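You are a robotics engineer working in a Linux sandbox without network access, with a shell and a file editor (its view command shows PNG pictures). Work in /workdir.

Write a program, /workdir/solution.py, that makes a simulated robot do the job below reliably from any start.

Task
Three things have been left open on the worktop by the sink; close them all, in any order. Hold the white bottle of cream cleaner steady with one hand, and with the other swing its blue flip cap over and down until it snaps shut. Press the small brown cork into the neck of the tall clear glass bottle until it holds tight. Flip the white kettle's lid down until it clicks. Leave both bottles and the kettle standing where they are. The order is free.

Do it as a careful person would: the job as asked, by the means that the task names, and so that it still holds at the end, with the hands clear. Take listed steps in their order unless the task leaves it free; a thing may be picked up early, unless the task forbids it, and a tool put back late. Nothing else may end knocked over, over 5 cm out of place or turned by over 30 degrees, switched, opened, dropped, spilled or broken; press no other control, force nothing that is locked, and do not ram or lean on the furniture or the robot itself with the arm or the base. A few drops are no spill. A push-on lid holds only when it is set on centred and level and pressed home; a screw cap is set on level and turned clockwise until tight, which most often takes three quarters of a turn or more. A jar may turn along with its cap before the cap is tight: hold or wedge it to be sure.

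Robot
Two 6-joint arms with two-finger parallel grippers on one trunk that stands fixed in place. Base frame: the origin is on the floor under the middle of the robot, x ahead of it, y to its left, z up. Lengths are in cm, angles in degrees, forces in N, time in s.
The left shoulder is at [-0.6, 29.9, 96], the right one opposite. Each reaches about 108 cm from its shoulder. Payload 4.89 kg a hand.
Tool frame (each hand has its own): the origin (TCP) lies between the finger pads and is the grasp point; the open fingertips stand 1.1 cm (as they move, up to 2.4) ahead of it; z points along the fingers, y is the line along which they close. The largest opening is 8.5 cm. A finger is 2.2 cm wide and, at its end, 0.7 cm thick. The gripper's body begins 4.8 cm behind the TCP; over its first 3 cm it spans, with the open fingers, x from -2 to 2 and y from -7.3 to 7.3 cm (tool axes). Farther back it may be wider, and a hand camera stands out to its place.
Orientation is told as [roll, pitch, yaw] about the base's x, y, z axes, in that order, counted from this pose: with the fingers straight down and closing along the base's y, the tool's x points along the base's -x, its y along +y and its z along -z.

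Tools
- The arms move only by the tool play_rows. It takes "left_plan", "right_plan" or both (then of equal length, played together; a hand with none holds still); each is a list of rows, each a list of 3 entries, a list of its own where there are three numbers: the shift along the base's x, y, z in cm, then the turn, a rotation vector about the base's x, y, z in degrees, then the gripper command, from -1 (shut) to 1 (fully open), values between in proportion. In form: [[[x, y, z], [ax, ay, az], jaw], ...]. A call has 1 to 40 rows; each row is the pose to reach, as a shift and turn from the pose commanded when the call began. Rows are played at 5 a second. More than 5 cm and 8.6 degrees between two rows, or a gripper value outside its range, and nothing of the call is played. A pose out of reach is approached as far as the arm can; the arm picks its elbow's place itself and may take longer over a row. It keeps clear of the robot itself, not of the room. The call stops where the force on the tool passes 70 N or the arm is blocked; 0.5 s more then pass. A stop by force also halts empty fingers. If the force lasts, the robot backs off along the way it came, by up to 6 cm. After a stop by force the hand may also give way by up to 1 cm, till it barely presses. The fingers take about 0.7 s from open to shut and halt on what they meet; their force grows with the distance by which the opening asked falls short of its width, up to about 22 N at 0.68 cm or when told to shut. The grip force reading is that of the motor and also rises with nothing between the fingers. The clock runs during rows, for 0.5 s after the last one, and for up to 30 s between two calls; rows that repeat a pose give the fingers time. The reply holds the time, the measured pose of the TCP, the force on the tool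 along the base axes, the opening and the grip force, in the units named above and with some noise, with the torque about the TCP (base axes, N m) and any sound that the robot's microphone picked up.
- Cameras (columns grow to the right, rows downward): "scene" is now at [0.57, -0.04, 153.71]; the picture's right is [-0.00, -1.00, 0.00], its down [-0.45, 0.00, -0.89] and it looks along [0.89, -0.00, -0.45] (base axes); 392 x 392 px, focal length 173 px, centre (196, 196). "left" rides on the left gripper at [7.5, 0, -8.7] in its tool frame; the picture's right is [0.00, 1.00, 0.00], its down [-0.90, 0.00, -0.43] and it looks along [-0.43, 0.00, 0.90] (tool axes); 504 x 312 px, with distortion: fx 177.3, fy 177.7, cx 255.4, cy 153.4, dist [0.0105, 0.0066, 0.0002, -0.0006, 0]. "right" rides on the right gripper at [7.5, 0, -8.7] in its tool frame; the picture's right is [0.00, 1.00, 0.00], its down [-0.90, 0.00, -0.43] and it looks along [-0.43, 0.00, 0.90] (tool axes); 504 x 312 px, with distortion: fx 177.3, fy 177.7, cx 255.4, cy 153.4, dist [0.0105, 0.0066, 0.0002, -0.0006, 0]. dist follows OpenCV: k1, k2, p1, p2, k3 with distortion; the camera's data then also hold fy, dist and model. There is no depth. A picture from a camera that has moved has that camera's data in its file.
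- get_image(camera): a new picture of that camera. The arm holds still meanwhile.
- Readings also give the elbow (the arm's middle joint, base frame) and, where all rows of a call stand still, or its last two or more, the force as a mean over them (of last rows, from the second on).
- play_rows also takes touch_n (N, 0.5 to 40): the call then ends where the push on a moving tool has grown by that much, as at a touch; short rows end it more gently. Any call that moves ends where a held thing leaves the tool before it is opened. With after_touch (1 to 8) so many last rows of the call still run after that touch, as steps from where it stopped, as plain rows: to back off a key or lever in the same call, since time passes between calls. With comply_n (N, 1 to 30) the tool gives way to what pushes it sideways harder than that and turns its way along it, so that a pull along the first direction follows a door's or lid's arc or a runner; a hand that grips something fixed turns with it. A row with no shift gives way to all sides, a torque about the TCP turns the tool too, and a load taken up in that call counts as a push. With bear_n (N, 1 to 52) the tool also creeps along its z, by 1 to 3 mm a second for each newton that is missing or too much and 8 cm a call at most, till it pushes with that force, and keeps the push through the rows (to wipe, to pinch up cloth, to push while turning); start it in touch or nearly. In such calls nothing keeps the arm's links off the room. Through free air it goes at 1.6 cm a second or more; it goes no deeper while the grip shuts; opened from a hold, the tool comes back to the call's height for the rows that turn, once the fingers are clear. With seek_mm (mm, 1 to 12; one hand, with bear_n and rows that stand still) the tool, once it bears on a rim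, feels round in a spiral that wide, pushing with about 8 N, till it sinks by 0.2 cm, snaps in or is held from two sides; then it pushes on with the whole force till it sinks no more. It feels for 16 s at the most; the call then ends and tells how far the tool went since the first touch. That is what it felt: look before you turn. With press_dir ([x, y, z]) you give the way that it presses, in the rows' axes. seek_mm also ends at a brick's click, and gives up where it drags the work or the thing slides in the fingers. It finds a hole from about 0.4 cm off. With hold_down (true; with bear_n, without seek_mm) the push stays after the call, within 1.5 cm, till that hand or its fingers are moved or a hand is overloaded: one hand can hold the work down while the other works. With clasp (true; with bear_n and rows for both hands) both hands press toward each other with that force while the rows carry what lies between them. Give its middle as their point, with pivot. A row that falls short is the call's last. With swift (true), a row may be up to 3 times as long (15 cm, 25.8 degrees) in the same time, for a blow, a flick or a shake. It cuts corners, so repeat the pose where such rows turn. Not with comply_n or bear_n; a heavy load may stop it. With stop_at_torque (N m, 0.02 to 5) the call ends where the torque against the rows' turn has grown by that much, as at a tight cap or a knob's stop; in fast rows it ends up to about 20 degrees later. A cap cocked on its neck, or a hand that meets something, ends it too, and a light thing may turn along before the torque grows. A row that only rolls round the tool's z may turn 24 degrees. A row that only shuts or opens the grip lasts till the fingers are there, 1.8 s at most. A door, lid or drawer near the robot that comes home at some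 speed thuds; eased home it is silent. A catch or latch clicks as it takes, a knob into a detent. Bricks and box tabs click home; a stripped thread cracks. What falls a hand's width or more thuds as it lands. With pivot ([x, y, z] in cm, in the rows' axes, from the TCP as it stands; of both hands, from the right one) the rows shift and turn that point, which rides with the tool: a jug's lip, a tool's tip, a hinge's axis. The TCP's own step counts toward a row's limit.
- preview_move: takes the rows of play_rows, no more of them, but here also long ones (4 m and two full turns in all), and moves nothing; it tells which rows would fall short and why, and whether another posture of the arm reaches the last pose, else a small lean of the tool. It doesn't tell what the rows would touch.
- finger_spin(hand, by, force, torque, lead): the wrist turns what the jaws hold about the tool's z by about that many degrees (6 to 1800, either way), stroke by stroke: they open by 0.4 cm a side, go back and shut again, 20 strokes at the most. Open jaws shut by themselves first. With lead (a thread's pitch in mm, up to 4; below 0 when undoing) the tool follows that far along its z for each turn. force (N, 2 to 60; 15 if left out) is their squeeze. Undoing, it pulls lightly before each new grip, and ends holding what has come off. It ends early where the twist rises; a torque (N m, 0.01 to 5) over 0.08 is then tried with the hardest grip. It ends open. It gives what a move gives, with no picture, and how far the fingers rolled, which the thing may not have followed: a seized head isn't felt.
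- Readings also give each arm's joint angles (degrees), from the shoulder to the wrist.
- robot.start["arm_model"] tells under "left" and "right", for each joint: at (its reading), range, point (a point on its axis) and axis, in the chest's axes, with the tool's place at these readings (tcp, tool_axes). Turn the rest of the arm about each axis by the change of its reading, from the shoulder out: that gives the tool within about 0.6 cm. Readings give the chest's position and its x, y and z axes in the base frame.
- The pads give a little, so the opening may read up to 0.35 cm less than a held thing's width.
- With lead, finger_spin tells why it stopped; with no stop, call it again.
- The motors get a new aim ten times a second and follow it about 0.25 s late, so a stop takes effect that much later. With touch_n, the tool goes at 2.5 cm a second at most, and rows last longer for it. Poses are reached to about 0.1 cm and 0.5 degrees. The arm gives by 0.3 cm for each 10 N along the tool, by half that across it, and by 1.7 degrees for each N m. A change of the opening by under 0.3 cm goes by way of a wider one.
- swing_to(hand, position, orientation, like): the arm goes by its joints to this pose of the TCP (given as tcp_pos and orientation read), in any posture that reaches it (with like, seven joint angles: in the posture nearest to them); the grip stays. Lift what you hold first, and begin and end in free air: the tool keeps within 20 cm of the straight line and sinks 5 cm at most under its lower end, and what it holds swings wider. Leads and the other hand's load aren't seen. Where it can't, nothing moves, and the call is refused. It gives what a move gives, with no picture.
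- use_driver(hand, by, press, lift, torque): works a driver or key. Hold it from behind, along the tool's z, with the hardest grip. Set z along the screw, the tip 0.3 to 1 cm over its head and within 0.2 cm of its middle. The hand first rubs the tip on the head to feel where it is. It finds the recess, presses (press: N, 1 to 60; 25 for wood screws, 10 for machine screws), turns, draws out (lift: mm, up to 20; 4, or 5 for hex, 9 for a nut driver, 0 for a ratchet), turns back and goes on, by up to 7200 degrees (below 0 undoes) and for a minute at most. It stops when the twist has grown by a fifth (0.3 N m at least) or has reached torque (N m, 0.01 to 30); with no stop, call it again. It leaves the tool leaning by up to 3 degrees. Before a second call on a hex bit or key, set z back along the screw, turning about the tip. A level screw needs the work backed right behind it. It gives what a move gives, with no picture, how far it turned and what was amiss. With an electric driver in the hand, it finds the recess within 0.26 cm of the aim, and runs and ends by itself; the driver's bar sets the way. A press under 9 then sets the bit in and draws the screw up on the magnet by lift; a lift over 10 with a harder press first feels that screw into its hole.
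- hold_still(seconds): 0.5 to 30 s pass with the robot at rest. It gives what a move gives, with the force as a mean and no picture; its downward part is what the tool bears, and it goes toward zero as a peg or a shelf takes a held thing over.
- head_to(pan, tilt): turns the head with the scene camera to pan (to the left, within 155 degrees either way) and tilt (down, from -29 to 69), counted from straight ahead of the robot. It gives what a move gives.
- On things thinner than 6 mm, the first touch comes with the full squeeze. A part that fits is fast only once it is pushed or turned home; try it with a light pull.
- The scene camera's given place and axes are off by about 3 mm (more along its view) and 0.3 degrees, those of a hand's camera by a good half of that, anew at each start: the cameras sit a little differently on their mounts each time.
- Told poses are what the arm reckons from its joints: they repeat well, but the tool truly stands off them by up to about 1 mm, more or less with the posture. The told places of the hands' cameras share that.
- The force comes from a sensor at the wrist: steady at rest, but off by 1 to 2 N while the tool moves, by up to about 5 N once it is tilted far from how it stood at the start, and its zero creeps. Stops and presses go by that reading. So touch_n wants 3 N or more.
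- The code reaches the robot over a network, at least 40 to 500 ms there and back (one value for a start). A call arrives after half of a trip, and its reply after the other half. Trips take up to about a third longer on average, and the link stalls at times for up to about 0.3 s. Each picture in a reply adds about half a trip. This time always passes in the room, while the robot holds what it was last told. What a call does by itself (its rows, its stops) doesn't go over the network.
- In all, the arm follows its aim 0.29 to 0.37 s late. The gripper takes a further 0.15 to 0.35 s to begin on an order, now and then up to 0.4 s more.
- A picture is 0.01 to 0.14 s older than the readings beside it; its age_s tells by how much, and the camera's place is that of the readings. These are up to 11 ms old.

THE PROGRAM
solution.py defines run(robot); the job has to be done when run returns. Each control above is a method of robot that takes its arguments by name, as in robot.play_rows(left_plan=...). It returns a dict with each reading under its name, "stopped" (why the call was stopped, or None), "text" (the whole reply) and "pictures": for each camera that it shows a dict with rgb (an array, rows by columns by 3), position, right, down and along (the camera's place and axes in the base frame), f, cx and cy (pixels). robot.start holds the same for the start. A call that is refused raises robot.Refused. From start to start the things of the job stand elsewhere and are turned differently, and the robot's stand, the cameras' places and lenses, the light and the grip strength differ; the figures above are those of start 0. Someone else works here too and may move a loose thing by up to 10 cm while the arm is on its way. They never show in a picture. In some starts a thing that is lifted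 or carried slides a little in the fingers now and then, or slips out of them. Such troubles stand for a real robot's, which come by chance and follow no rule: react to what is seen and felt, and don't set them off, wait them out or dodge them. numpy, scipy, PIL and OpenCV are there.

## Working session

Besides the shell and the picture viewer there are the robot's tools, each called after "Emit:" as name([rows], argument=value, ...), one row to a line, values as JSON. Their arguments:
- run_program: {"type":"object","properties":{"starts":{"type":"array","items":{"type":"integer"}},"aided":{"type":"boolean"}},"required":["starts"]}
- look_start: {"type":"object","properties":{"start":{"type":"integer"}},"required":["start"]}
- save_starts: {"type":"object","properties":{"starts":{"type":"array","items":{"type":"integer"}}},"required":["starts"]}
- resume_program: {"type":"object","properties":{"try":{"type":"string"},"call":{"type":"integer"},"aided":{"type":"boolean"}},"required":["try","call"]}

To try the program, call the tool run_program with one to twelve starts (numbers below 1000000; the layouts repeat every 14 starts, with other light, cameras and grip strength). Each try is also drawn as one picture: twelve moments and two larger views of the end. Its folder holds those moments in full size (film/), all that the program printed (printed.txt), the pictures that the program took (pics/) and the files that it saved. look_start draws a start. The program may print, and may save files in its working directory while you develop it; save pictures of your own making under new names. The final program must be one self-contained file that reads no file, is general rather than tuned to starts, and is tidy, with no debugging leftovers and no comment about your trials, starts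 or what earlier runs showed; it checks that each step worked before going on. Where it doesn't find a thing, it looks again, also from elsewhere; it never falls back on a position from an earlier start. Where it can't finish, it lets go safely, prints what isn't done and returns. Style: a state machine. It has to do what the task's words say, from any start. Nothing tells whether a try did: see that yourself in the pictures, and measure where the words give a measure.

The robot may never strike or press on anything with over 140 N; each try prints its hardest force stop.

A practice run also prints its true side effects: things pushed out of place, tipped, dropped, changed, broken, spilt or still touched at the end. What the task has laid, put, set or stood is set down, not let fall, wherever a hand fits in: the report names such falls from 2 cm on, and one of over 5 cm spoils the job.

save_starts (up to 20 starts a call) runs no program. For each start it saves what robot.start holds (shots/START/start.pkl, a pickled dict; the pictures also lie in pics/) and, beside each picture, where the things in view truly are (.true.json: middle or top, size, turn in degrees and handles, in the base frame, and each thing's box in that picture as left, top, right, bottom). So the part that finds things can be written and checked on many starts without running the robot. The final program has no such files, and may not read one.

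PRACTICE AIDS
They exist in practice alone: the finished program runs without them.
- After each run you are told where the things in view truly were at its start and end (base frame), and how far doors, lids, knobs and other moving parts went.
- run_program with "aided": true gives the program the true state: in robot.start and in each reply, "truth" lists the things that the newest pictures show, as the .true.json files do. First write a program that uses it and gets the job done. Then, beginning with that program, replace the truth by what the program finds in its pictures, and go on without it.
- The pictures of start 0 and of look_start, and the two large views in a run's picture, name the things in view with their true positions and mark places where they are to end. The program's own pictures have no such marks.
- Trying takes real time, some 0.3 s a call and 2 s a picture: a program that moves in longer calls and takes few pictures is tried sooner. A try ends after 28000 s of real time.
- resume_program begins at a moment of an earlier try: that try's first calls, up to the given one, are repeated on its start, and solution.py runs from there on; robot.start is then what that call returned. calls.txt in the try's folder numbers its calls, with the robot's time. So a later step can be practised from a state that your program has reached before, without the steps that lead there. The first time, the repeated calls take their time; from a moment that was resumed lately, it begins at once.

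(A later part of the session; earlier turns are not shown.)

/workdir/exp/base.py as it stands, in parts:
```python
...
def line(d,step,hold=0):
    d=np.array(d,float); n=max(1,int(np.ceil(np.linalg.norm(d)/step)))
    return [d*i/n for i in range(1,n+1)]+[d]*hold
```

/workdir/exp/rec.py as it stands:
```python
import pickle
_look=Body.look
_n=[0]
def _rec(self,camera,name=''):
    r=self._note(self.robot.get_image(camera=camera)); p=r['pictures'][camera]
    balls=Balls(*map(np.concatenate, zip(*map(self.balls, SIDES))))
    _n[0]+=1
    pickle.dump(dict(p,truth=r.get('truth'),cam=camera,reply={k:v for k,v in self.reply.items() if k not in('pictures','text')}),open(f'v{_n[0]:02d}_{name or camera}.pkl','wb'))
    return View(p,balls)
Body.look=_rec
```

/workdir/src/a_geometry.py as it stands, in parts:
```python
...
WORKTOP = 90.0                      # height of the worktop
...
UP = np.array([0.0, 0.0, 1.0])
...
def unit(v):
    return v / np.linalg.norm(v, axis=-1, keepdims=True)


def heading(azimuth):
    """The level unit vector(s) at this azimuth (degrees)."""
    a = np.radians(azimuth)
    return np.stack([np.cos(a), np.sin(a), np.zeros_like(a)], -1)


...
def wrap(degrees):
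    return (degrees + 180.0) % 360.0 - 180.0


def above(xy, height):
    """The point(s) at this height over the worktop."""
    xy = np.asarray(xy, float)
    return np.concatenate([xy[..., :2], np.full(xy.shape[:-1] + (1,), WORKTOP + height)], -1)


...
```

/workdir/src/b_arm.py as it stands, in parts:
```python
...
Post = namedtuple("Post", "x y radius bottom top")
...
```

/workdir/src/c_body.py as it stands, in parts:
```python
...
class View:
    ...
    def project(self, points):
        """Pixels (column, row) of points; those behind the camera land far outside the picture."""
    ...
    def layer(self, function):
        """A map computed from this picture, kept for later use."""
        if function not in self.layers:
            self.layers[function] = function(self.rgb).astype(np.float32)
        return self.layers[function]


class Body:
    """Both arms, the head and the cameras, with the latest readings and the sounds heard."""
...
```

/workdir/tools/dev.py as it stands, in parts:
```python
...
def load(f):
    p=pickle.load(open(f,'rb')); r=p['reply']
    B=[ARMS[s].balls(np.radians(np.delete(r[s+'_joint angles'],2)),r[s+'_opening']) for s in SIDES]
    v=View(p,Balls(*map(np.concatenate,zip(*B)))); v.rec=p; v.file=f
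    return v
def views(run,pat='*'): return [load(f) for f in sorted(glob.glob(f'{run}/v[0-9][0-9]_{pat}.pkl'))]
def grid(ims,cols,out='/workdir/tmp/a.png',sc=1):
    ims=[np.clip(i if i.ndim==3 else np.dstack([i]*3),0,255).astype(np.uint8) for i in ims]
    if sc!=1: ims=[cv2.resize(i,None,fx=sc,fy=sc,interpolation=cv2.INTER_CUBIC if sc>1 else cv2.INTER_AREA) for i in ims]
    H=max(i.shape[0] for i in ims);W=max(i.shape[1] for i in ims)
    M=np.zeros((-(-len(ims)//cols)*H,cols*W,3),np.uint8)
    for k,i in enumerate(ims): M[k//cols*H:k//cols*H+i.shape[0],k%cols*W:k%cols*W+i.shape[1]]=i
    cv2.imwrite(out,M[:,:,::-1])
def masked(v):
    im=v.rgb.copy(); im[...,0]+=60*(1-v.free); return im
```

View /workdir/tmp/a.png

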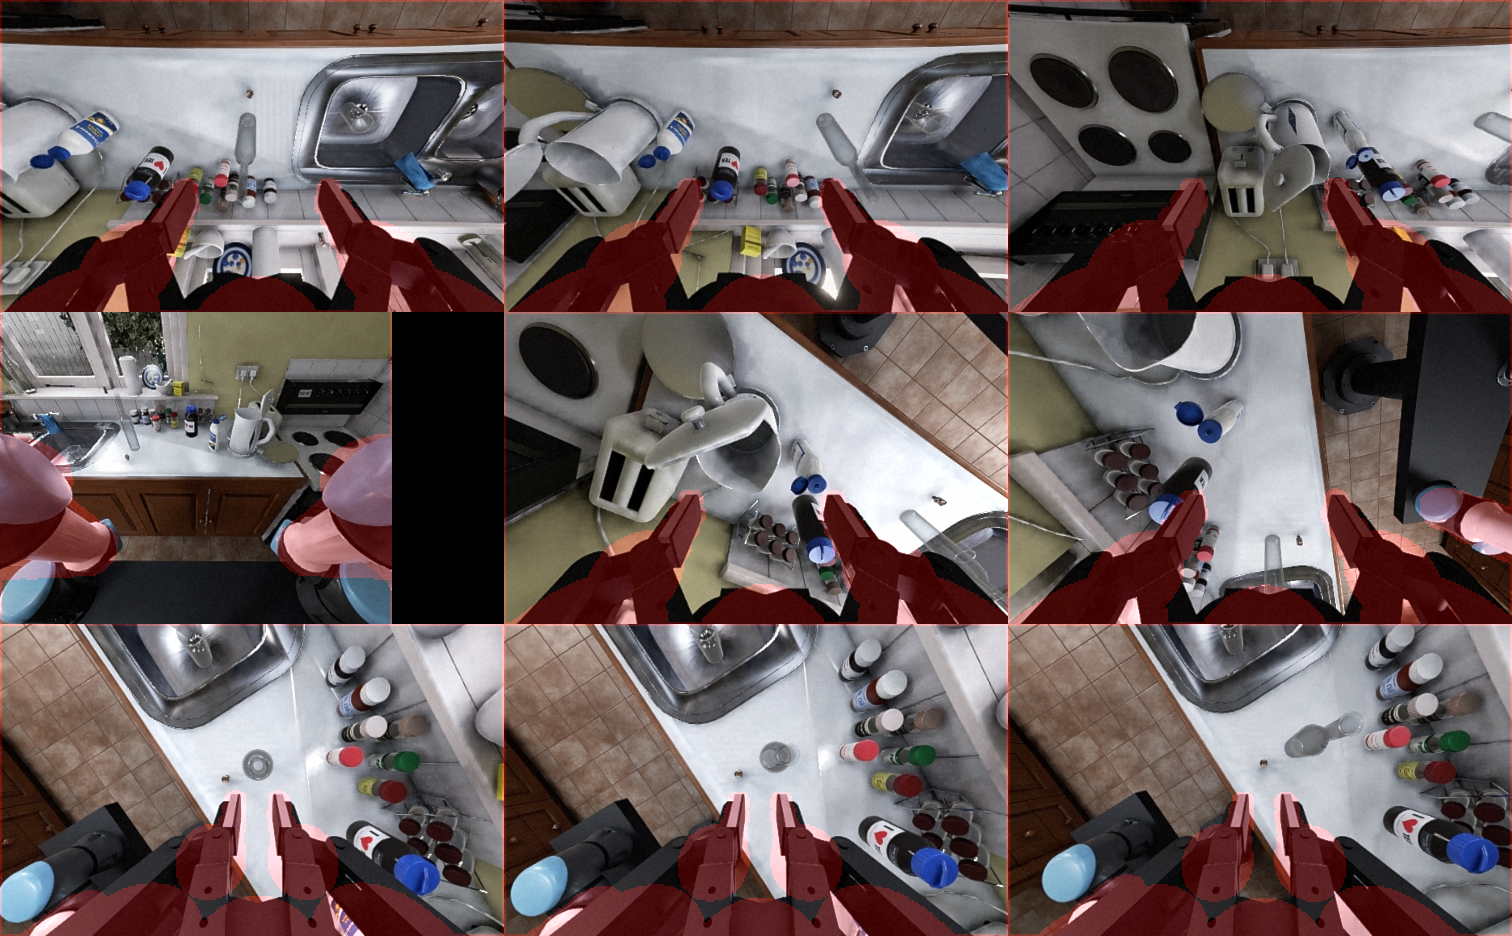

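Emit:
run_program(starts=[1,2,3,4,5,6,7,8,10,11,12,13], aided=true)

```text
start 1: the program ran to its end; ended at 41 s after 23 calls; force stops 0; side effects: none; picture: runs/012_start1/film.png
truly, at the start (base frame, cm): cream cleaner middle [53.6, 23.5, 100.3], turned -30.0 degrees; cream cleaner flip lid middle [55.6, 26.9, 111.4], turned to 150.0 degrees (shut 0.0, open 150.0); tall glass bottle middle [68.9, 13.6, 107.5], turned -83.0 degrees; kettle lid middle [63.8, -38.7, 121.4], turned to 81.9 degrees (shut 0.0, open 82.0)
truly, at the end (base frame, cm): cream cleaner middle [53.6, 23.5, 100.3], turned -30.0 degrees; cream cleaner flip lid middle [55.6, 26.9, 111.4], turned to 150.0 degrees (shut 0.0, open 150.0); tall glass bottle middle [68.9, 13.6, 107.5], turned -83.0 degrees; kettle lid middle [63.8, -38.7, 121.4], turned to 81.9 degrees (shut 0.0, open 82.0); tall bottle's cork middle [57.0, 35.0, 91.8], turned -90.0 degrees
truly, parts that move: cream cleaner flip lid turns from 0 (shut) to 150 (open) degrees: 150 at the start, 150 to 150 on the way, 150 at the end; kettle lid turns from 0 (shut) to 82 (open) degrees: 81.9 at the start, 81.9 to 81.9 on the way, 81.9 at the end; toaster lever slides from 0 (shut) to 58 (open) mm: -0 at the start, -0 to -0 on the way, -0 at the end; kettle switch turns from 0 (shut) to 14 (open) degrees: -0 at the start, -0 to -0 on the way, -0 at the end; browning dial turns from 0 (shut) to 270 (open) degrees: 0 at the start, 0 to 0 on the way, 0 at the end
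overlook right (0, 0, 6, 30)
overlook left (0, 0, 0, 20)
overlook left (20, 180, 0, -60)
[ 2.9 27.5 28.8 59.5 70.1 98.9] [2.9, 27.6, 0.0, 28.8, 59.5, 70.2, 98.9]
overlook left (20, 180, 0, -60)

start 2: the program ran to its end; ended at 33 s after 23 calls; force stops 0; side effects: none; picture: runs/012_start2/film.png
truly, at the start (base frame, cm): cream cleaner middle [64.0, -10.0, 100.3], turned -42.0 degrees; cream cleaner flip lid middle [66.6, -7.1, 111.4], turned to 150.0 degrees (shut 0.0, open 150.0); tall glass bottle middle [61.2, 23.1, 107.5], turned 52.0 degrees; kettle lid middle [68.8, -43.7, 121.4], turned to 81.9 degrees (shut 0.0, open 82.0)
truly, at the end (base frame, cm): cream cleaner middle [64.0, -10.0, 100.3], turned -42.0 degrees; cream cleaner flip lid middle [66.6, -7.1, 111.4], turned to 150.0 degrees (shut 0.0, open 150.0); tall glass bottle middle [61.2, 23.1, 107.5], turned 52.0 degrees; kettle lid middle [68.8, -43.7, 121.4], turned to 81.9 degrees (shut 0.0, open 82.0); tall bottle's cork middle [62.0, 30.0, 91.8], turned -90.0 degrees
truly, parts that move: cream cleaner flip lid turns from 0 (shut) to 150 (open) degrees: 150 at the start, 150 to 150 on the way, 150 at the end; kettle lid turns from 0 (shut) to 82 (open) degrees: 81.9 at the start, 81.9 to 81.9 on the way, 81.9 at the end; toaster lever slides from 0 (shut) to 58 (open) mm: -0 at the start, -0 to -0 on the way, -0 at the end; kettle switch turns from 0 (shut) to 14 (open) degrees: -0 at the start, -0 to -0 on the way, -0 at the end; browning dial turns from 0 (shut) to 270 (open) degrees: 0 at the start, 0 to 0 on the way, 0 at the end
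overlook right (10, 0, 6, -60)
overlook right (0, 0, 6, -60)
overlook left (20, 180, 0, 60)
[  15.7    8.3   57.6   76.8  107.  -124.4] [15.7, 8.3, 0.0, 57.6, 76.8, 107.0, -124.4]
overlook left (20, 180, 0, 60)

start 3: the program ran to its end; ended at 35 s after 23 calls; force stops 0; side effects: none; picture: runs/012_start3/film.png
truly, at the start (base frame, cm): cream cleaner middle [53.3, 2.2, 100.3], turned -93.0 degrees; cream cleaner flip lid middle [57.2, 2.0, 111.4], turned to 150.0 degrees (shut 0.0, open 150.0); tall glass bottle middle [69.3, 40.0, 107.5], turned -100.0 degrees; kettle lid middle [63.8, -38.7, 121.4], turned to 81.9 degrees (shut 0.0, open 82.0)
truly, at the end (base frame, cm): cream cleaner middle [53.3, 2.2, 100.3], turned -93.0 degrees; cream cleaner flip lid middle [57.2, 2.0, 111.4], turned to 150.0 degrees (shut 0.0, open 150.0); tall glass bottle middle [69.3, 40.0, 107.5], turned -100.0 degrees; kettle lid middle [63.8, -38.7, 121.4], turned to 81.9 degrees (shut 0.0, open 82.0); tall bottle's cork middle [57.0, 35.0, 91.8], turned -90.0 degrees
truly, parts that move: cream cleaner flip lid turns from 0 (shut) to 150 (open) degrees: 150 at the start, 150 to 150 on the way, 150 at the end; kettle lid turns from 0 (shut) to 82 (open) degrees: 81.9 at the start, 81.9 to 81.9 on the way, 81.9 at the end; toaster lever slides from 0 (shut) to 58 (open) mm: -0 at the start, -0 to -0 on the way, -0 at the end; kettle switch turns from 0 (shut) to 14 (open) degrees: -0 at the start, -0 to -0 on the way, -0 at the end; browning dial turns from 0 (shut) to 270 (open) degrees: 0 at the start, 0 to 0 on the way, 0 at the end
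overlook right (0, 0, 6, 30)
overlook left (0, 0, 0, -60)
overlook left (20, 180, 0, 60)
[  -0.9   15.1   49.1   75.5  106.5 -124.4] [-1.0, 15.1, 0.0, 49.0, 75.4, 106.5, -124.4]
overlook left (20, 180, 0, 60)

start 4: the program ran to its end; ended at 33 s after 23 calls; force stops 0; side effects: none; picture: runs/012_start4/film.png
truly, at the start (base frame, cm): cream cleaner middle [49.1, -6.8, 100.3], turned 71.0 degrees; cream cleaner flip lid middle [45.4, -5.5, 111.4], turned to 150.0 degrees (shut 0.0, open 150.0); tall glass bottle middle [63.4, 30.2, 107.5], turned 2.0 degrees; kettle lid middle [63.8, -38.7, 121.4], turned to 81.9 degrees (shut 0.0, open 82.0)
truly, at the end (base frame, cm): cream cleaner middle [49.1, -6.8, 100.3], turned 71.0 degrees; cream cleaner flip lid middle [45.4, -5.5, 111.4], turned to 150.0 degrees (shut 0.0, open 150.0); tall glass bottle middle [63.4, 30.2, 107.5], turned 2.0 degrees; kettle lid middle [63.8, -38.7, 121.4], turned to 81.9 degrees (shut 0.0, open 82.0); tall bottle's cork middle [57.0, 35.0, 91.8], turned -90.0 degrees
truly, parts that move: cream cleaner flip lid turns from 0 (shut) to 150 (open) degrees: 150 at the start, 150 to 150 on the way, 150 at the end; kettle lid turns from 0 (shut) to 82 (open) degrees: 81.9 at the start, 81.9 to 81.9 on the way, 81.9 at the end; toaster lever slides from 0 (shut) to 58 (open) mm: -0 at the start, -0 to -0 on the way, -0 at the end; kettle switch turns from 0 (shut) to 14 (open) degrees: -0 at the start, -0 to -0 on the way, -0 at the end; browning dial turns from 0 (shut) to 270 (open) degrees: 0 at the start, 0 to 0 on the way, 0 at the end; toaster cancel button slides from 0 (shut) to 4 (open) mm: -0 at the start, -0 to -0 on the way, -0 at the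 end
overlook right (0, 0, 6, 20)
overlook right (0, 0, 0, -10)
overlook left (20, 180, 0, 60)
[   8.7    7.7   58.2   77.   106.6 -124.5] [8.7, 7.7, 0.0, 58.1, 77.0, 106.6, -124.6]
overlook left (20, 180, 0, 60)

start 5: the program ran to its end; ended at 35 s after 23 calls; force stops 0; side effects: none; picture: runs/012_start5/film.png
truly, at the start (base frame, cm): cream cleaner middle [52.9, 23.0, 100.3], turned 85.0 degrees; cream cleaner flip lid middle [49.0, 23.3, 111.4], turned to 150.0 degrees (shut 0.0, open 150.0); tall glass bottle middle [69.5, 42.8, 107.5], turned -140.0 degrees; kettle lid middle [68.8, -33.7, 121.4], turned to 81.9 degrees (shut 0.0, open 82.0)
truly, at the end (base frame, cm): cream cleaner middle [52.9, 23.0, 100.3], turned 85.0 degrees; cream cleaner flip lid middle [49.0, 23.3, 111.4], turned to 150.0 degrees (shut 0.0, open 150.0); tall glass bottle middle [69.5, 42.8, 107.5], turned -140.0 degrees; kettle lid middle [68.8, -33.7, 121.4], turned to 81.9 degrees (shut 0.0, open 82.0); tall bottle's cork middle [62.0, 40.0, 91.8], turned -90.0 degrees
truly, parts that move: cream cleaner flip lid turns from 0 (shut) to 150 (open) degrees: 150 at the start, 150 to 150 on the way, 150 at the end; kettle lid turns from 0 (shut) to 82 (open) degrees: 81.9 at the start, 81.9 to 81.9 on the way, 81.9 at the end; kettle switch turns from 0 (shut) to 14 (open) degrees: -0 at the start, -0 to -0 on the way, -0 at the end; toaster lever slides from 0 (shut) to 58 (open) mm: -0 at the start, -0 to -0 on the way, -0 at the end; browning dial turns from 0 (shut) to 270 (open) degrees: 0 at the start, 0 to 0 on the way, 0 at the end
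overlook right (0, 0, 12, 20)
overlook left (0, 0, 0, 20)
overlook left (20, 180, 0, -60)
[-25.3  17.3  43.6  62.9  70.   96.4] [-25.2, 17.3, 0.0, 43.6, 62.9, 70.0, 96.4]
overlook left (20, 180, 0, -60)

start 6: the program ran to its end; ended at 41 s after 23 calls; force stops 0; side effects: none; picture: runs/012_start6/film.png
truly, at the start (base frame, cm): cream cleaner middle [50.7, 4.0, 100.3], turned -116.0 degrees; cream cleaner flip lid middle [54.2, 2.2, 111.4], turned to 150.0 degrees (shut 0.0, open 150.0); tall glass bottle middle [61.4, -0.8, 107.5], turned 105.0 degrees; kettle lid middle [63.8, -43.7, 121.4], turned to 81.9 degrees (shut 0.0, open 82.0)
truly, at the end (base frame, cm): cream cleaner middle [50.7, 4.0, 100.3], turned -116.0 degrees; cream cleaner flip lid middle [54.2, 2.2, 111.4], turned to 150.0 degrees (shut 0.0, open 150.0); tall glass bottle middle [61.4, -0.8, 107.5], turned 105.0 degrees; kettle lid middle [63.8, -43.7, 121.4], turned to 81.9 degrees (shut 0.0, open 82.0); tall bottle's cork middle [57.0, 30.0, 91.8], turned -90.0 degrees
truly, parts that move: cream cleaner flip lid turns from 0 (shut) to 150 (open) degrees: 150 at the start, 150 to 150 on the way, 150 at the end; kettle lid turns from 0 (shut) to 82 (open) degrees: 81.9 at the start, 81.9 to 81.9 on the way, 81.9 at the end; toaster lever slides from 0 (shut) to 58 (open) mm: -0 at the start, -0 to -0 on the way, -0 at the end; kettle switch turns from 0 (shut) to 14 (open) degrees: -0 at the start, -0 to -0 on the way, -0 at the end; browning dial turns from 0 (shut) to 270 (open) degrees: 0 at the start, 0 to 0 on the way, 0 at the end
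overlook right (0, 0, 6, 40)
overlook left (0, 0, 0, 40)
overlook left (20, 180, 0, -60)
[16.9 29.8 25.  57.9 70.2 99. ] [16.9, 29.9, 0.0, 24.9, 57.9, 70.3, 99.0]
overlook left (20, 180, 0, -50)

start 7: the program ran to its end; ended at 36 s after 23 calls; force stops 0; side effects: none; picture: runs/012_start7/film.png
truly, at the start (base frame, cm): cream cleaner middle [60.5, 23.7, 100.3], turned -47.0 degrees; cream cleaner flip lid middle [63.4, 26.4, 111.4], turned to 150.0 degrees (shut 0.0, open 150.0); tall glass bottle middle [69.4, 12.6, 107.5], turned -116.0 degrees; kettle lid middle [63.8, -38.7, 121.4], turned to 81.9 degrees (shut 0.0, open 82.0)
truly, at the end (base frame, cm): cream cleaner middle [60.5, 23.7, 100.3], turned -47.0 degrees; cream cleaner flip lid middle [63.4, 26.4, 111.4], turned to 150.0 degrees (shut 0.0, open 150.0); tall glass bottle middle [69.4, 12.6, 107.5], turned -116.0 degrees; kettle lid middle [63.8, -38.7, 121.4], turned to 81.9 degrees (shut 0.0, open 82.0); tall bottle's cork middle [57.0, 35.0, 91.8], turned -90.0 degrees
truly, parts that move: cream cleaner flip lid turns from 0 (shut) to 150 (open) degrees: 150 at the start, 150 to 150 on the way, 150 at the end; kettle lid turns from 0 (shut) to 82 (open) degrees: 81.9 at the start, 81.9 to 81.9 on the way, 81.9 at the end; toaster lever slides from 0 (shut) to 58 (open) mm: -0 at the start, -0 to -0 on the way, -0 at the end; kettle switch turns from 0 (shut) to 14 (open) degrees: -0 at the start, -0 to -0 on the way, -0 at the end; browning dial turns from 0 (shut) to 270 (open) degrees: 0 at the start, 0 to 0 on the way, 0 at the end
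overlook right (0, 0, 6, 30)
overlook left (0, 0, 0, 10)
overlook left (20, 180, 0, -60)
[ 2.6 28.7 26.9 58.4 70.  98.5] [2.6, 28.7, 0.0, 26.8, 58.4, 70.0, 98.5]
overlook left (20, 180, 0, -60)

start 8: the program ran to its end; ended at 40 s after 23 calls; force stops 0; side effects: none; picture: runs/012_start8/film.png
truly, at the start (base frame, cm): cream cleaner middle [48.3, -12.7, 100.3], turned -89.0 degrees; cream cleaner flip lid middle [52.2, -12.6, 111.4], turned to 150.0 degrees (shut 0.0, open 150.0); tall glass bottle middle [70.1, 17.7, 107.5], turned -118.0 degrees; kettle lid middle [63.8, -38.7, 121.4], turned to 81.9 degrees (shut 0.0, open 82.0)
truly, at the end (base frame, cm): cream cleaner middle [48.3, -12.7, 100.3], turned -89.0 degrees; cream cleaner flip lid middle [52.2, -12.6, 111.4], turned to 150.0 degrees (shut 0.0, open 150.0); tall glass bottle middle [70.1, 17.7, 107.5], turned -118.0 degrees; kettle lid middle [63.8, -38.7, 121.4], turned to 81.9 degrees (shut 0.0, open 82.0); tall bottle's cork middle [57.0, 35.0, 91.8], turned -90.0 degrees
truly, parts that move: cream cleaner flip lid turns from 0 (shut) to 150 (open) degrees: 150 at the start, 150 to 150 on the way, 150 at the end; kettle lid turns from 0 (shut) to 82 (open) degrees: 81.9 at the start, 81.9 to 81.9 on the way, 81.9 at the end; toaster lever slides from 0 (shut) to 58 (open) mm: -0 at the start, -0 to -0 on the way, -0 at the end; kettle switch turns from 0 (shut) to 14 (open) degrees: -0 at the start, -0 to -0 on the way, -0 at the end; browning dial turns from 0 (shut) to 270 (open) degrees: 0 at the start, 0 to 0 on the way, 0 at the end
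overlook right (0, 0, 6, 20)
overlook right (0, 0, 0, 0)
overlook left (20, 180, 0, 60)
[  17.9   25.2   34.8   71.1  106.9 -124.2] [17.8, 25.1, 0.0, 35.0, 71.1, 106.9, -124.2]
overlook left (20, 180, 0, 60)

start 10: the program ran to its end; ended at 40 s after 23 calls; force stops 0; side effects: none; picture: runs/012_start10/film.png
truly, at the start (base frame, cm): cream cleaner middle [59.1, -13.3, 100.3], turned 169.0 degrees; cream cleaner flip lid middle [58.3, -17.2, 111.4], turned to 150.0 degrees (shut 0.0, open 150.0); tall glass bottle middle [66.2, 17.4, 107.5], turned 173.0 degrees; kettle lid middle [58.8, -43.7, 121.4], turned to 81.9 degrees (shut 0.0, open 82.0)
truly, at the end (base frame, cm): cream cleaner middle [59.1, -13.3, 100.3], turned 169.0 degrees; cream cleaner flip lid middle [58.3, -17.2, 111.4], turned to 150.0 degrees (shut 0.0, open 150.0); tall glass bottle middle [66.2, 17.4, 107.5], turned 173.0 degrees; kettle lid middle [58.8, -43.7, 121.4], turned to 81.9 degrees (shut 0.0, open 82.0); tall bottle's cork middle [52.0, 30.0, 91.8], turned -90.0 degrees
truly, parts that move: cream cleaner flip lid turns from 0 (shut) to 150 (open) degrees: 150 at the start, 150 to 150 on the way, 150 at the end; kettle lid turns from 0 (shut) to 82 (open) degrees: 81.9 at the start, 81.9 to 81.9 on the way, 81.9 at the end; toaster lever slides from 0 (shut) to 58 (open) mm: -0 at the start, -0 to -0 on the way, -0 at the end; browning dial turns from 0 (shut) to 270 (open) degrees: 0 at the start, 0 to 0 on the way, 0 at the end; kettle switch turns from 0 (shut) to 14 (open) degrees: -0 at the start, -0 to -0 on the way, -0 at the end
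overlook right (0, 0, 0, 40)
overlook right (0, 0, 0, 50)
overlook left (20, 180, 0, 60)
[  19.3   19.5   43.3   73.7  107.1 -124. ] [19.2, 19.5, 0.0, 43.2, 73.7, 107.0, -124.0]
overlook left (20, 180, 0, 60)

start 11: the program ran to its end; ended at 38 s after 23 calls; force stops 0; side effects: none; picture: runs/012_start11/film.png
truly, at the start (base frame, cm): cream cleaner middle [67.7, -1.4, 100.3], turned -174.0 degrees; cream cleaner flip lid middle [68.1, -5.3, 111.4], turned to 150.0 degrees (shut 0.0, open 150.0); tall glass bottle middle [49.5, 9.4, 107.5], turned 169.0 degrees; kettle lid middle [63.8, -38.7, 121.4], turned to 81.9 degrees (shut 0.0, open 82.0)
truly, at the end (base frame, cm): cream cleaner middle [67.7, -1.4, 100.3], turned -174.0 degrees; cream cleaner flip lid middle [68.1, -5.3, 111.4], turned to 150.0 degrees (shut 0.0, open 150.0); tall glass bottle middle [49.5, 9.4, 107.5], turned 169.0 degrees; kettle lid middle [63.8, -38.7, 121.4], turned to 81.9 degrees (shut 0.0, open 82.0); tall bottle's cork middle [57.0, 35.0, 91.8], turned -90.0 degrees
truly, parts that move: cream cleaner flip lid turns from 0 (shut) to 150 (open) degrees: 150 at the start, 150 to 150 on the way, 150 at the end; kettle lid turns from 0 (shut) to 82 (open) degrees: 81.9 at the start, 81.9 to 81.9 on the way, 81.9 at the end; toaster lever slides from 0 (shut) to 58 (open) mm: -0 at the start, -0 to -0 on the way, -0 at the end; kettle switch turns from 0 (shut) to 14 (open) degrees: -0 at the start, -0 to -0 on the way, -0 at the end; browning dial turns from 0 (shut) to 270 (open) degrees: 0 at the start, 0 to 0 on the way, 0 at the end
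overlook right (0, 0, 6, 30)
overlook right (0, 0, 12, 60)
overlook left (20, 180, 0, 60)
[  34.2    1.1   65.6   77.8  106.9 -124.6] [34.2, 1.1, 0.0, 65.6, 77.8, 106.9, -124.7]
overlook left (20, 180, 0, 60)

start 12: the program ran to its end; ended at 40 s after 23 calls; force stops 0; side effects: none; picture: runs/012_start12/film.png
truly, at the start (base frame, cm): cream cleaner middle [58.4, 7.0, 100.3], turned -178.0 degrees; cream cleaner flip lid middle [58.5, 3.0, 111.4], turned to 150.0 degrees (shut 0.0, open 150.0); tall glass bottle middle [47.4, 32.5, 107.5], turned 19.0 degrees; kettle lid middle [63.8, -38.7, 121.4], turned to 81.9 degrees (shut 0.0, open 82.0)
truly, at the end (base frame, cm): cream cleaner middle [58.4, 7.0, 100.3], turned -178.0 degrees; cream cleaner flip lid middle [58.5, 3.0, 111.4], turned to 150.0 degrees (shut 0.0, open 150.0); tall glass bottle middle [47.4, 32.5, 107.5], turned 19.0 degrees; kettle lid middle [63.8, -38.7, 121.4], turned to 81.9 degrees (shut 0.0, open 82.0); tall bottle's cork middle [57.0, 35.0, 91.8], turned -90.0 degrees
truly, parts that move: cream cleaner flip lid turns from 0 (shut) to 150 (open) degrees: 150 at the start, 150 to 150 on the way, 150 at the end; kettle lid turns from 0 (shut) to 82 (open) degrees: 81.9 at the start, 81.9 to 81.9 on the way, 81.9 at the end; toaster lever slides from 0 (shut) to 58 (open) mm: -0 at the start, -0 to -0 on the way, -0 at the end; kettle switch turns from 0 (shut) to 14 (open) degrees: -0 at the start, -0 to -0 on the way, -0 at the end; browning dial turns from 0 (shut) to 270 (open) degrees: 0 at the start, 0 to 0 on the way, 0 at the end
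overlook right (0, 0, 6, 20)
overlook left (0, 0, 6, 30)
overlook left (20, 180, 0, -60)
[-23.3 -12.5  73.7  58.6  69.9  82.1] [-23.2, -12.5, 0.0, 73.7, 58.6, 69.9, 82.1]
overlook left (20, 180, 0, -60)

start 13: the program ran to its end; ended at 34 s after 23 calls; force stops 0; side effects: none; picture: runs/012_start13/film.png
truly, at the start (base frame, cm): cream cleaner middle [64.9, 1.8, 100.3], turned -50.0 degrees; cream cleaner flip lid middle [67.9, 4.3, 111.4], turned to 150.0 degrees (shut 0.0, open 150.0); tall glass bottle middle [61.3, 18.4, 107.5], turned 101.0 degrees; kettle lid middle [68.8, -33.7, 121.4], turned to 81.9 degrees (shut 0.0, open 82.0)
truly, at the end (base frame, cm): cream cleaner middle [64.9, 1.8, 100.3], turned -50.0 degrees; cream cleaner flip lid middle [67.9, 4.3, 111.4], turned to 150.0 degrees (shut 0.0, open 150.0); tall glass bottle middle [61.3, 18.4, 107.5], turned 101.0 degrees; kettle lid middle [68.8, -33.7, 121.4], turned to 81.9 degrees (shut 0.0, open 82.0); tall bottle's cork middle [62.0, 40.0, 91.8], turned -90.0 degrees
truly, parts that move: cream cleaner flip lid turns from 0 (shut) to 150 (open) degrees: 150 at the start, 150 to 150 on the way, 150 at the end; kettle lid turns from 0 (shut) to 82 (open) degrees: 81.9 at the start, 81.9 to 81.9 on the way, 81.9 at the end; kettle switch turns from 0 (shut) to 14 (open) degrees: -0 at the start, -0 to -0 on the way, -0 at the end; toaster lever slides from 0 (shut) to 58 (open) mm: -0 at the start, -0 to -0 on the way, -0 at the end; browning dial turns from 0 (shut) to 270 (open) degrees: 0 at the start, 0 to 0 on the way, 0 at the end; toaster cancel button slides from 0 (shut) to 4 (open) mm: -0 at the start, -0 to -0 on the way, -0 at the end
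overlook right (0, 0, 12, -10)
overlook left (0, 0, 12, 30)
overlook left (20, 180, 0, -60)
[-3.4 11.7 50.8 64.1 69.9 95. ] [-3.4, 11.8, 0.0, 50.6, 64.0, 69.9, 94.9]
overlook left (20, 180, 0, -50)
```

```bash
cd /workdir
cat >> tools/dev.py <<'E'
RUNS={int(r.split('start')[1]):r for r in glob.glob('/workdir/runs/01[12]_start*')}
def truth(s):
    T=pickle.load(open(RUNS[s]+'/truth.pkl','rb')); k=np.array(T['kettle lid']['pivot']); sh=k-[63.1,-39.5,114.4]
    return dict(shift=sh,hinge=k,kettle=np.array([67.8,-33.5,90])+sh,glass=np.array(T['tall glass bottle']['centre']),cleaner=np.array(T['cream cleaner']['centre']),yaw=T['cream cleaner']['yaw']+90,cork=np.array([57,35,91.8])+sh)
def plane(v,o,e1,e2,r1,r2,res,img=None,lines=0):
    a=np.arange(r1[0],r1[1],res); b=np.arange(r2[0],r2[1],res)
    P=np.array(o,float)+a[None,:,None]*np.array(e1,float)+b[:,None,None]*np.array(e2,float)
    m=v.project(P).astype(np.float32)
    im=cv2.remap(v.rgb if img is None else img,m[...,0],m[...,1],cv2.INTER_CUBIC)
    if lines:
        for x in np.arange(np.ceil(r1[0]/lines)*lines,r1[1],lines): im[::4,int(round((x-r1[0])/res))%im.shape[1]]=(0,255,0) if x else (255,0,0)
        for x in np.arange(np.ceil(r2[0]/lines)*lines,r2[1],lines): im[int(round((x-r2[0])/res))%im.shape[0],::4]=(0,255,0) if x else (255,0,0)
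    return im
E
python3 - <<'E'
exec(open('tools/dev.py').read())
T=truth(0); V=views(RUNS[0]); n=heading(52.); e=heading(142.)
ims=[]
for v in (V[1],V[2],V[5]): ims.append(plane(v,above(T['kettle'],24),n,-e,(-16,12),(-12,12),0.07,lines=2))
ims.append(plane(V[5],above(T['kettle'],2.2),n,-e,(-16,12),(-12,12),0.07,lines=2))
l=np.cos(np.radians(82))*n+np.sin(np.radians(82))*UP
for v in (V[1],V[2]): ims.append(plane(v,T['hinge'],e,-l,(-14,14),(-18,6),0.07,lines=2))
ims.append(plane(V[4],above(T['kettle'],0),n,-UP,(-20,16),(-42,2),0.13,lines=4))
v=V[5]; ims.append(plane(v,T['hinge'],e,-l,(-14,14),(-18,6),0.07,lines=2))
grid(ims,4)
E
```

```text
(no output)
```

View /workdir/tmp/a.png

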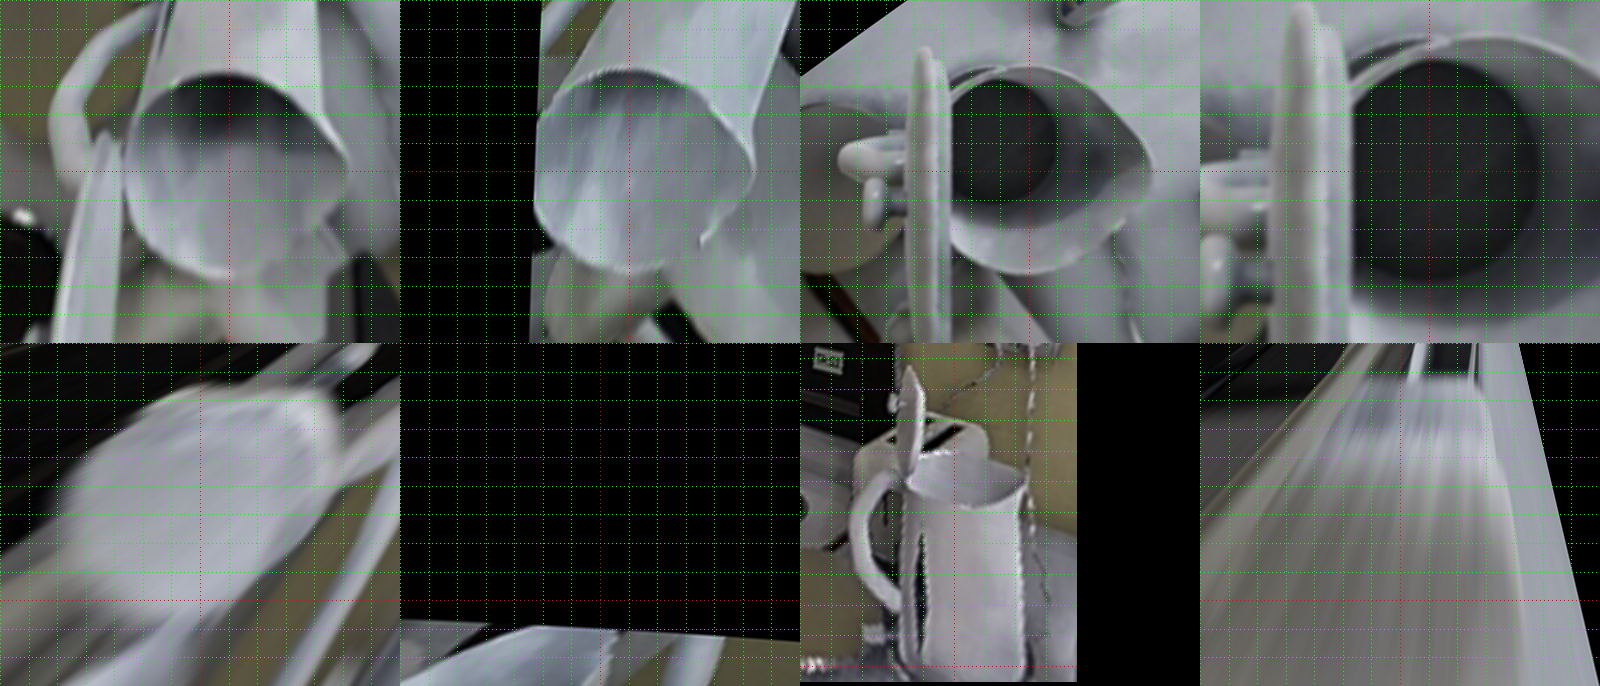

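```bash
cd /workdir; cat > src/d_vision.py <<'E'
# ---------------------------------------------------------------------------------------------
# Matching shapes to pictures
# ---------------------------------------------------------------------------------------------

Solid = namedtuple("Solid", "centres axis radii")       # the convex hull of parallel rings
Outline = namedtuple("Outline", "pixels normals lengths")


def lathe(origin, axis, profile):
    """The solid turned about an axis from (distance along it, radius) pairs."""
    along, radii = np.array(profile, float).T
    axis = np.broadcast_to(axis, np.broadcast_shapes(np.shape(origin), np.shape(axis)))
    return Solid(origin[..., None, :] + along[:, None] * axis[..., None, :], axis, radii)


def outline(view, solid, corners=20, split=3):
    """Points along the solid's silhouette in a picture, with their outward normals."""
    centres = solid.centres - view.origin
    ray = unit(centres.mean(-2))
    first = unit(np.cross(view.axes[1], ray))
    angles = np.linspace(0, 2 * np.pi, corners, endpoint=False)[:, None]
    outward = np.cos(angles) * first[..., None, :] + np.sin(angles) * np.cross(ray, first)[..., None, :]
    axis = solid.axis[..., None, :]
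    spokes = unit(outward - np.sum(outward * axis, -1, keepdims=True) * axis + 1e-9)
    points = centres[..., None, :, :] + solid.radii[:, None] * spokes[..., None, :]
    extent = (np.einsum("...kmi,...ki->...km", points, outward)
              / np.maximum(np.einsum("...kmi,...i->...km", points, ray), 1e-3))
    hull = np.take_along_axis(points, extent.argmax(-1)[..., None, None], -2)[..., 0, :]
    start = view.project(hull + view.origin)
    side = np.roll(start, -1, -2) - start
    length = np.linalg.norm(side, axis=-1) + 1e-9
    normal = side[..., ::-1] * [1, -1] / length[..., None]
    shares = (np.arange(split)[:, None] + 0.5) / split
    pixels = start[..., None, :] + shares * side[..., None, :]
    return Outline(pixels.reshape(*length.shape[:-1], -1, 2), np.repeat(normal, split, -2),
                   np.repeat(length, split, -1))


def sample(image, pixels):
    """Values of an image at these pixels; zero outside of it."""
    flat = pixels.reshape(-1, 2)
    grid = np.zeros((-(-len(flat) // 256) * 256, 2), np.float32)
    grid[:len(flat)] = np.clip(flat, -1e3, 1e4)
    values = cv2.remap(image, grid.reshape(-1, 256, 2), None, cv2.INTER_LINEAR)
    return values.reshape(len(grid), -1)[:len(flat)].reshape(pixels.shape[:-1] + image.shape[2:])


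def balanced(rgb):
    """The picture with its bright parts, mostly white worktop, scaled to a neutral 1."""
    pixels = rgb[::4, ::4].reshape(-1, 3)
    level = pixels.sum(1)
    low, high = np.percentile(level, [65, 92])
    return rgb / (pixels[(level >= low) & (level <= high)].mean(0) + 1.0)


def lightness(rgb):
    return np.log(cv2.GaussianBlur(balanced(rgb).mean(-1), (0, 0), 0.6) + 0.08)


def blueness(rgb):
    red, green, blue = cv2.split(cv2.GaussianBlur(balanced(rgb), (0, 0), 0.6))
    rest = (red + green) / 2
    return np.clip(((blue - rest) / (blue + rest + 0.12) - 0.08) / 0.3, 0, 1)


def warmth(rgb):
    red, _, blue = cv2.split(cv2.GaussianBlur(balanced(rgb), (0, 0), 1.0))
    return (red - blue) / (red + blue + 0.15)


def edge_field(rgb):
    """Strength and direction of edges of either sign, as a vector at twice their angle."""
    smooth = cv2.GaussianBlur(np.log(balanced(rgb) + 0.1), (0, 0), 0.8)
    dx, dy = (cv2.Sobel(smooth, cv2.CV_32F, *order, scale=1 / 8) for order in ((1, 0), (0, 1)))
    field = np.dstack([(dx * dx - dy * dy).mean(-1), (2 * dx * dy).mean(-1)])
    return cv2.GaussianBlur(field / ((dx * dx + dy * dy).mean(-1) + 0.02 ** 2)[..., None], (0, 0), 0.8)


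def along_outline(view, line, values):
    """Mean of values along an outline; the parts that are out of sight count as nothing."""
    return np.sum(values * line.lengths * sample(view.free, line.pixels), -1) / line.lengths.sum(-1)


def in_sight(view, line):
    return along_outline(view, line, 1.0)


def edge_match(view, line):
    """How well the picture's edges run along the outline, from -1 to 1."""
    field = sample(view.layer(edge_field), line.pixels)
    x, y = line.normals[..., 0], line.normals[..., 1]
    return along_outline(view, line, field[..., 0] * (x * x - y * y) + field[..., 1] * 2 * x * y)


def step_match(view, line, layer, scale, reach=1.3):
    """How clearly a layer is higher (for a negative scale, lower) inside the outline than outside."""
    inside, outside = (sample(view.layer(layer), line.pixels + sign * reach * line.normals) for sign in (-1, 1))
    return along_outline(view, line, np.tanh((inside - outside) / scale))


def value_at(view, layer, points):
    """A layer's values at these points, NaN where they are out of sight."""
    pixels = view.project(points)
    return np.where(sample(view.free, pixels) > 0.9, sample(view.layer(layer), pixels), np.nan)


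def middle_of(values, default):
    """The median over the first axis of the values that are known."""
    return np.ma.median(np.ma.masked_invalid(values), axis=0, keepdims=True).filled(default)[0]


def lattice(*ranges):
    return np.stack(np.meshgrid(*(np.arange(*r) for r in ranges), indexing="ij"), -1)


def peaks(places, scores, count):
    """The places of the highest local maxima of scores on a lattice."""
    summit = scores == ndimage.maximum_filter(scores, 5)
    return places[summit][np.argsort(-scores[summit])[:count]]


def climb(score, start, steps, rounds=5):
    """Raise a score, which takes many guesses at once, by ever finer lattice searches."""
    best, steps = np.array(start, float), np.array(steps, float)
    moves = np.array(list(product((0, -1, 1), repeat=len(best))))
    for _ in range(rounds):
        for _ in range(4):
            values = score(best + moves * steps)
            best = best + moves[values.argmax()] * steps
            if values.argmax() == 0:
                break
        steps = steps / 2
    return best, float(values.max())


E
cat > src/e_things.py <<'E'
# ---------------------------------------------------------------------------------------------
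# The things of the job
# ---------------------------------------------------------------------------------------------

def find_worktop_front(views):
    """The x of the line where the dark cupboard fronts give way to the white worktop."""
    places = lattice((25.0, 62.0, 0.25), (-25.0, 45.0, 2.0))
    light = middle_of(np.array([value_at(view, lightness, above(places, 0.0)) for view in views]), -1.0)
    rise = ndimage.gaussian_filter1d(np.median(light, axis=1), 3.0, order=1)
    return float(places[rise.argmax(), 0, 0]) - 1.5


def search_area(front, step):
    return lattice((front + 2.0, front + 44.0, step), (-62.0, 62.0, step))


class Thing:
    """Something on the worktop.  Its state is x, y and, for most, an azimuth."""

    def __init__(self, state, score):
        self.state, self.score = np.array(state, float), score

    @property
    def place(self):
        return above(self.state, 0.0)

    @classmethod
    def fit(cls, views, start):
        return cls(*climb(lambda states: cls.match(views, states), start, cls.STEPS))

    @classmethod
    def best_fit(cls, views, starts):
        return max((cls.fit(views, start) for start in starts), key=lambda thing: thing.score)

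    def distance(self, other):
        return np.linalg.norm(self.place - other.place)


class GlassBottle(Thing):
    HEIGHT = 35.0
    BODY = [(0.3, 2.9), (20.0, 3.0), (21.5, 2.7), (24.0, 1.2)]
    NECK = [(24.0, 1.1), (34.9, 1.15)]
    STEPS = (0.4, 0.4)
    SURE = 0.45

    @classmethod
    def match(cls, views, states):
        total = 0.0
        for view in views:
            body = outline(view, lathe(above(states, 0.0), UP, cls.BODY), split=4)
            total = total + 0.5 * step_match(view, body, lightness, -0.15) + 0.5 * edge_match(view, body)
        return total / len(views)

    @classmethod
    def find(cls, views, places):
        return cls.best_fit(views, peaks(places, cls.match(views, places), 4))

    def posts(self):
        x, y = self.state
        return [Post(x, y, 3.1, WORKTOP, WORKTOP + 22.5), Post(x, y, 1.4, WORKTOP, WORKTOP + 37.2)]


class Cleaner(Thing):
    """The azimuth points from the bottle's axis to the hinge of its cap."""

    HINGE_OUT, HINGE_HEIGHT, OPEN_ANGLE = 2.0, 20.7, 150.0
    CAP_TOP = 21.5
    THICKNESS = 4.6
    COLLAR = [(19.0, 1.95), (20.5, 1.95)]
    LID = [(-0.15, 1.95), (0.8, 1.95)]
    STEPS = (0.4, 0.4, 8.0)
    SURE = 0.45

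    @classmethod
    def lid(cls, states, angle):
        back, angle = heading(states[..., 2]), np.radians(angle)
        hinge = above(states, cls.HINGE_HEIGHT) + cls.HINGE_OUT * back
        along = -np.cos(angle) * back + np.sin(angle) * UP
        return lathe(hinge + cls.HINGE_OUT * along, np.sin(angle) * back + np.cos(angle) * UP, cls.LID)

    @classmethod
    def match(cls, views, states, angle=OPEN_ANGLE):
        total = 0.0
        for view, solid in product(views, (lathe(above(states, 0.0), UP, cls.COLLAR), cls.lid(states, angle))):
            total = total + step_match(view, outline(view, solid, split=1), blueness, 0.9)
        return total / (2 * len(views))

    @classmethod
    def find(cls, views, places):
        blue = middle_of(np.array([value_at(view, blueness, above(places, 20.3)) for view in views]), 0.0)
        spots = peaks(places, ndimage.gaussian_filter(blue, 2.0), 4)
        turns = np.arange(0.0, 360.0, 15.0)
        starts = []
        for spot, back in product(spots, (0.0, 2.0, 3.8)):
            states = np.c_[spot - back * heading(turns)[:, :2], turns]
            starts.append(states[cls.match(views, states).argmax()])
        return cls.best_fit(views, starts)

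    def posts(self):
        x, y, _ = self.place
        back = heading(self.state[2])
        wide = np.cross(back, UP)
        lid = self.place + 4.0 * back
        return [Post(*(self.place + side * 1.7 * wide)[:2], 2.3, WORKTOP, WORKTOP + 16.5) for side in (1, -1)] + [
            Post(x, y, 2.1, WORKTOP, WORKTOP + self.CAP_TOP), Post(*lid[:2], 2.2, WORKTOP + 19.8, WORKTOP + 23.0)]


class Kettle(Thing):
    """The azimuth points from the handle to the spout."""

    HINGE_BACK, HINGE_HEIGHT, OPEN_ANGLE = 7.6, 24.4, 82.0
    BODY = [(2.5, 7.9), (23.8, 7.1)]
    RIM = [(23.8, 7.1)]
    BASE = [(0.2, 9.0), (2.0, 9.0)]
    LID = [(-0.7, 6.9), (0.3, 7.2), (1.0, 5.5)]
    HANDLE = [(-8.5, 8.0), (-12.0, 14.0), (-12.5, 20.0)]
    STEPS = (0.6, 0.6, 5.0)
    SURE = 0.3

    @classmethod
    def lid(cls, states, angle):
        ahead, angle = heading(states[..., 2]), np.radians(angle)
        hinge = above(states, cls.HINGE_HEIGHT) - cls.HINGE_BACK * ahead
        along = np.cos(angle) * ahead + np.sin(angle) * UP
        return lathe(hinge + 7.1 * along, np.cos(angle) * UP - np.sin(angle) * ahead, cls.LID)

    @classmethod
    def match_body(cls, views, states):
        solids = [lathe(above(states, 0.0), UP, profile) for profile in (cls.BODY, cls.RIM, cls.BASE)]
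        return np.mean([edge_match(view, outline(view, solid, split=2))
                        for view, solid in product(views, solids)], 0)

    @classmethod
    def match_lid(cls, views, states, angle=OPEN_ANGLE):
        return np.mean([edge_match(view, outline(view, cls.lid(states, angle), split=2)) for view in views], 0)

    @classmethod
    def match(cls, views, states):
        return 0.6 * cls.match_body(views, states) + 0.4 * cls.match_lid(views, states)

    @classmethod
    def find(cls, views, places):
        turns = np.arange(0.0, 360.0, 6.0)
        starts = []
        for spot in peaks(places, cls.match_body(views, places), 4):
            spot = climb(lambda states: cls.match_body(views, states), spot, cls.STEPS[:2], 3)[0]
            states = np.c_[np.tile(spot, (len(turns), 1)), turns]
            starts.append(states[cls.match_lid(views, states).argmax()])
        return cls.best_fit(views, starts)


E
cat > tools/t1.py <<'E'
exec(open('tools/dev.py').read())
np.set_printoptions(precision=2,suppress=True,linewidth=200)
for s in sorted(RUNS):
    T=truth(s); t0=time.time(); V=views(RUNS[s]); S=V[:5]; t1=time.time()
    fr=find_worktop_front(S)
    pl=search_area(fr,0.8); sc=GlassBottle.match(S,pl); pk=peaks(pl,sc,3); G=[GlassBottle.fit(S,p) for p in pk]; t2=time.time()
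    c=Cleaner.find(S,search_area(fr,0.5)); t3=time.time()
    k=Kettle.find(S,search_area(fr,1.2)); t4=time.time()
    print(s,'front %.1f'%(fr-T['shift'][0]),'G',G[0].state-T['glass'][:2],np.array([g.score for g in G]),'C',c.state[:2]-T['cleaner'][:2],'%.0f %.2f'%(wrap(c.state[2]-T['yaw']),c.score),'K',k.state[:2]-T['kettle'][:2],'%.0f %.2f'%(wrap(k.state[2]-52),k.score),np.diff([t0,t1,t2,t3,t4]).round(0))
E
python3 tools/t1.py
```

```text
0 front 43.0 G [-0.23 -0.03] [0.37 0.31 0.27] C [-0.08  0.25] 2 0.43 K [ 0.11 -0.3 ] 1 0.27 [0. 1. 0. 1.]
1 front 43.2 G [-0.33 -0.23] [0.64 0.35 0.3 ] C [-0.02 -0.22] -7 0.33 K [ 0.18 -0.19] 1 0.31 [0. 1. 0. 1.]
2 front 42.8 G [-0.33 -0.08] [0.68 0.25 0.25] C [-0.2  -0.12] 4 0.36 K [ 0.24 -0.4 ] 2 0.30 [0. 1. 0. 1.]
3 front 43.5 G [ 0.2  -0.25] [0.5  0.32 0.24] C [ 0.12 -0.02] -0 0.45 K [0.35 0.  ] 1 0.31 [0. 1. 1. 1.]
4 front 43.2 G [-0.1   0.02] [0.64 0.33 0.27] C [-0.15  0.1 ] 2 0.34 K [ 0.25 -0.15] 1 0.30 [0. 1. 0. 1.]
5 front 43.5 G [0.15 0.3 ] [0.51 0.38 0.28] C [0.08 0.25] 0 0.42 K [0.39 0.1 ] 0 0.33 [0. 1. 1. 1.]
6 front 43.5 G [-0.05 -0.13] [0.51 0.33 0.27] C [-0.   -0.05] -2 0.48 K [ 0.58 -0.21] 4 0.31 [0. 1. 1. 1.]
7 front 43.5 G [0.17 0.07] [0.59 0.34 0.29] C [0.02 0.05] 2 0.35 K [0.58 0.19] 2 0.33 [0. 1. 1. 1.]
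8 front 43.0 G [-0.03  0.05] [0.64 0.29 0.24] C [ 0.08 -0.13] 6 0.30 K [0.34 0.15] 0 0.31 [0. 1. 1. 1.]
9 front 43.3 G [-0.15 -0.03] [0.64 0.41 0.27] C [0.   0.14] -2 0.50 K [0.14 0.14] 2 0.30 [0. 1. 0. 1.]
10 front 42.2 G [ 0.1  -0.23] [0.66 0.27 0.23] C [ 0.1  -0.19] 1 0.43 K [ 0.23 -0.55] 1 0.29 [0. 1. 0. 1.]
11 front 43.0 G [-0.48  0.02] [0.6  0.27 0.23] C [-0.25 -0.23] -1 0.44 K [ 0.   -0.19] 1 0.30 [0. 1. 0. 1.]
12 front 43.2 G [ 34.47 -34.65] [0.32 0.34 0.24] C [-0.13 -0.23] -1 0.48 K [-0.05 -0.22] -0 0.30 [0. 1. 1. 1.]
13 front 43.3 G [-0.15  0.05] [0.79 0.37 0.34] C [-0.02 -0.02] -1 0.49 K [ 0.18 -0.24] 1 0.33 [0. 1. 0. 1.]
```

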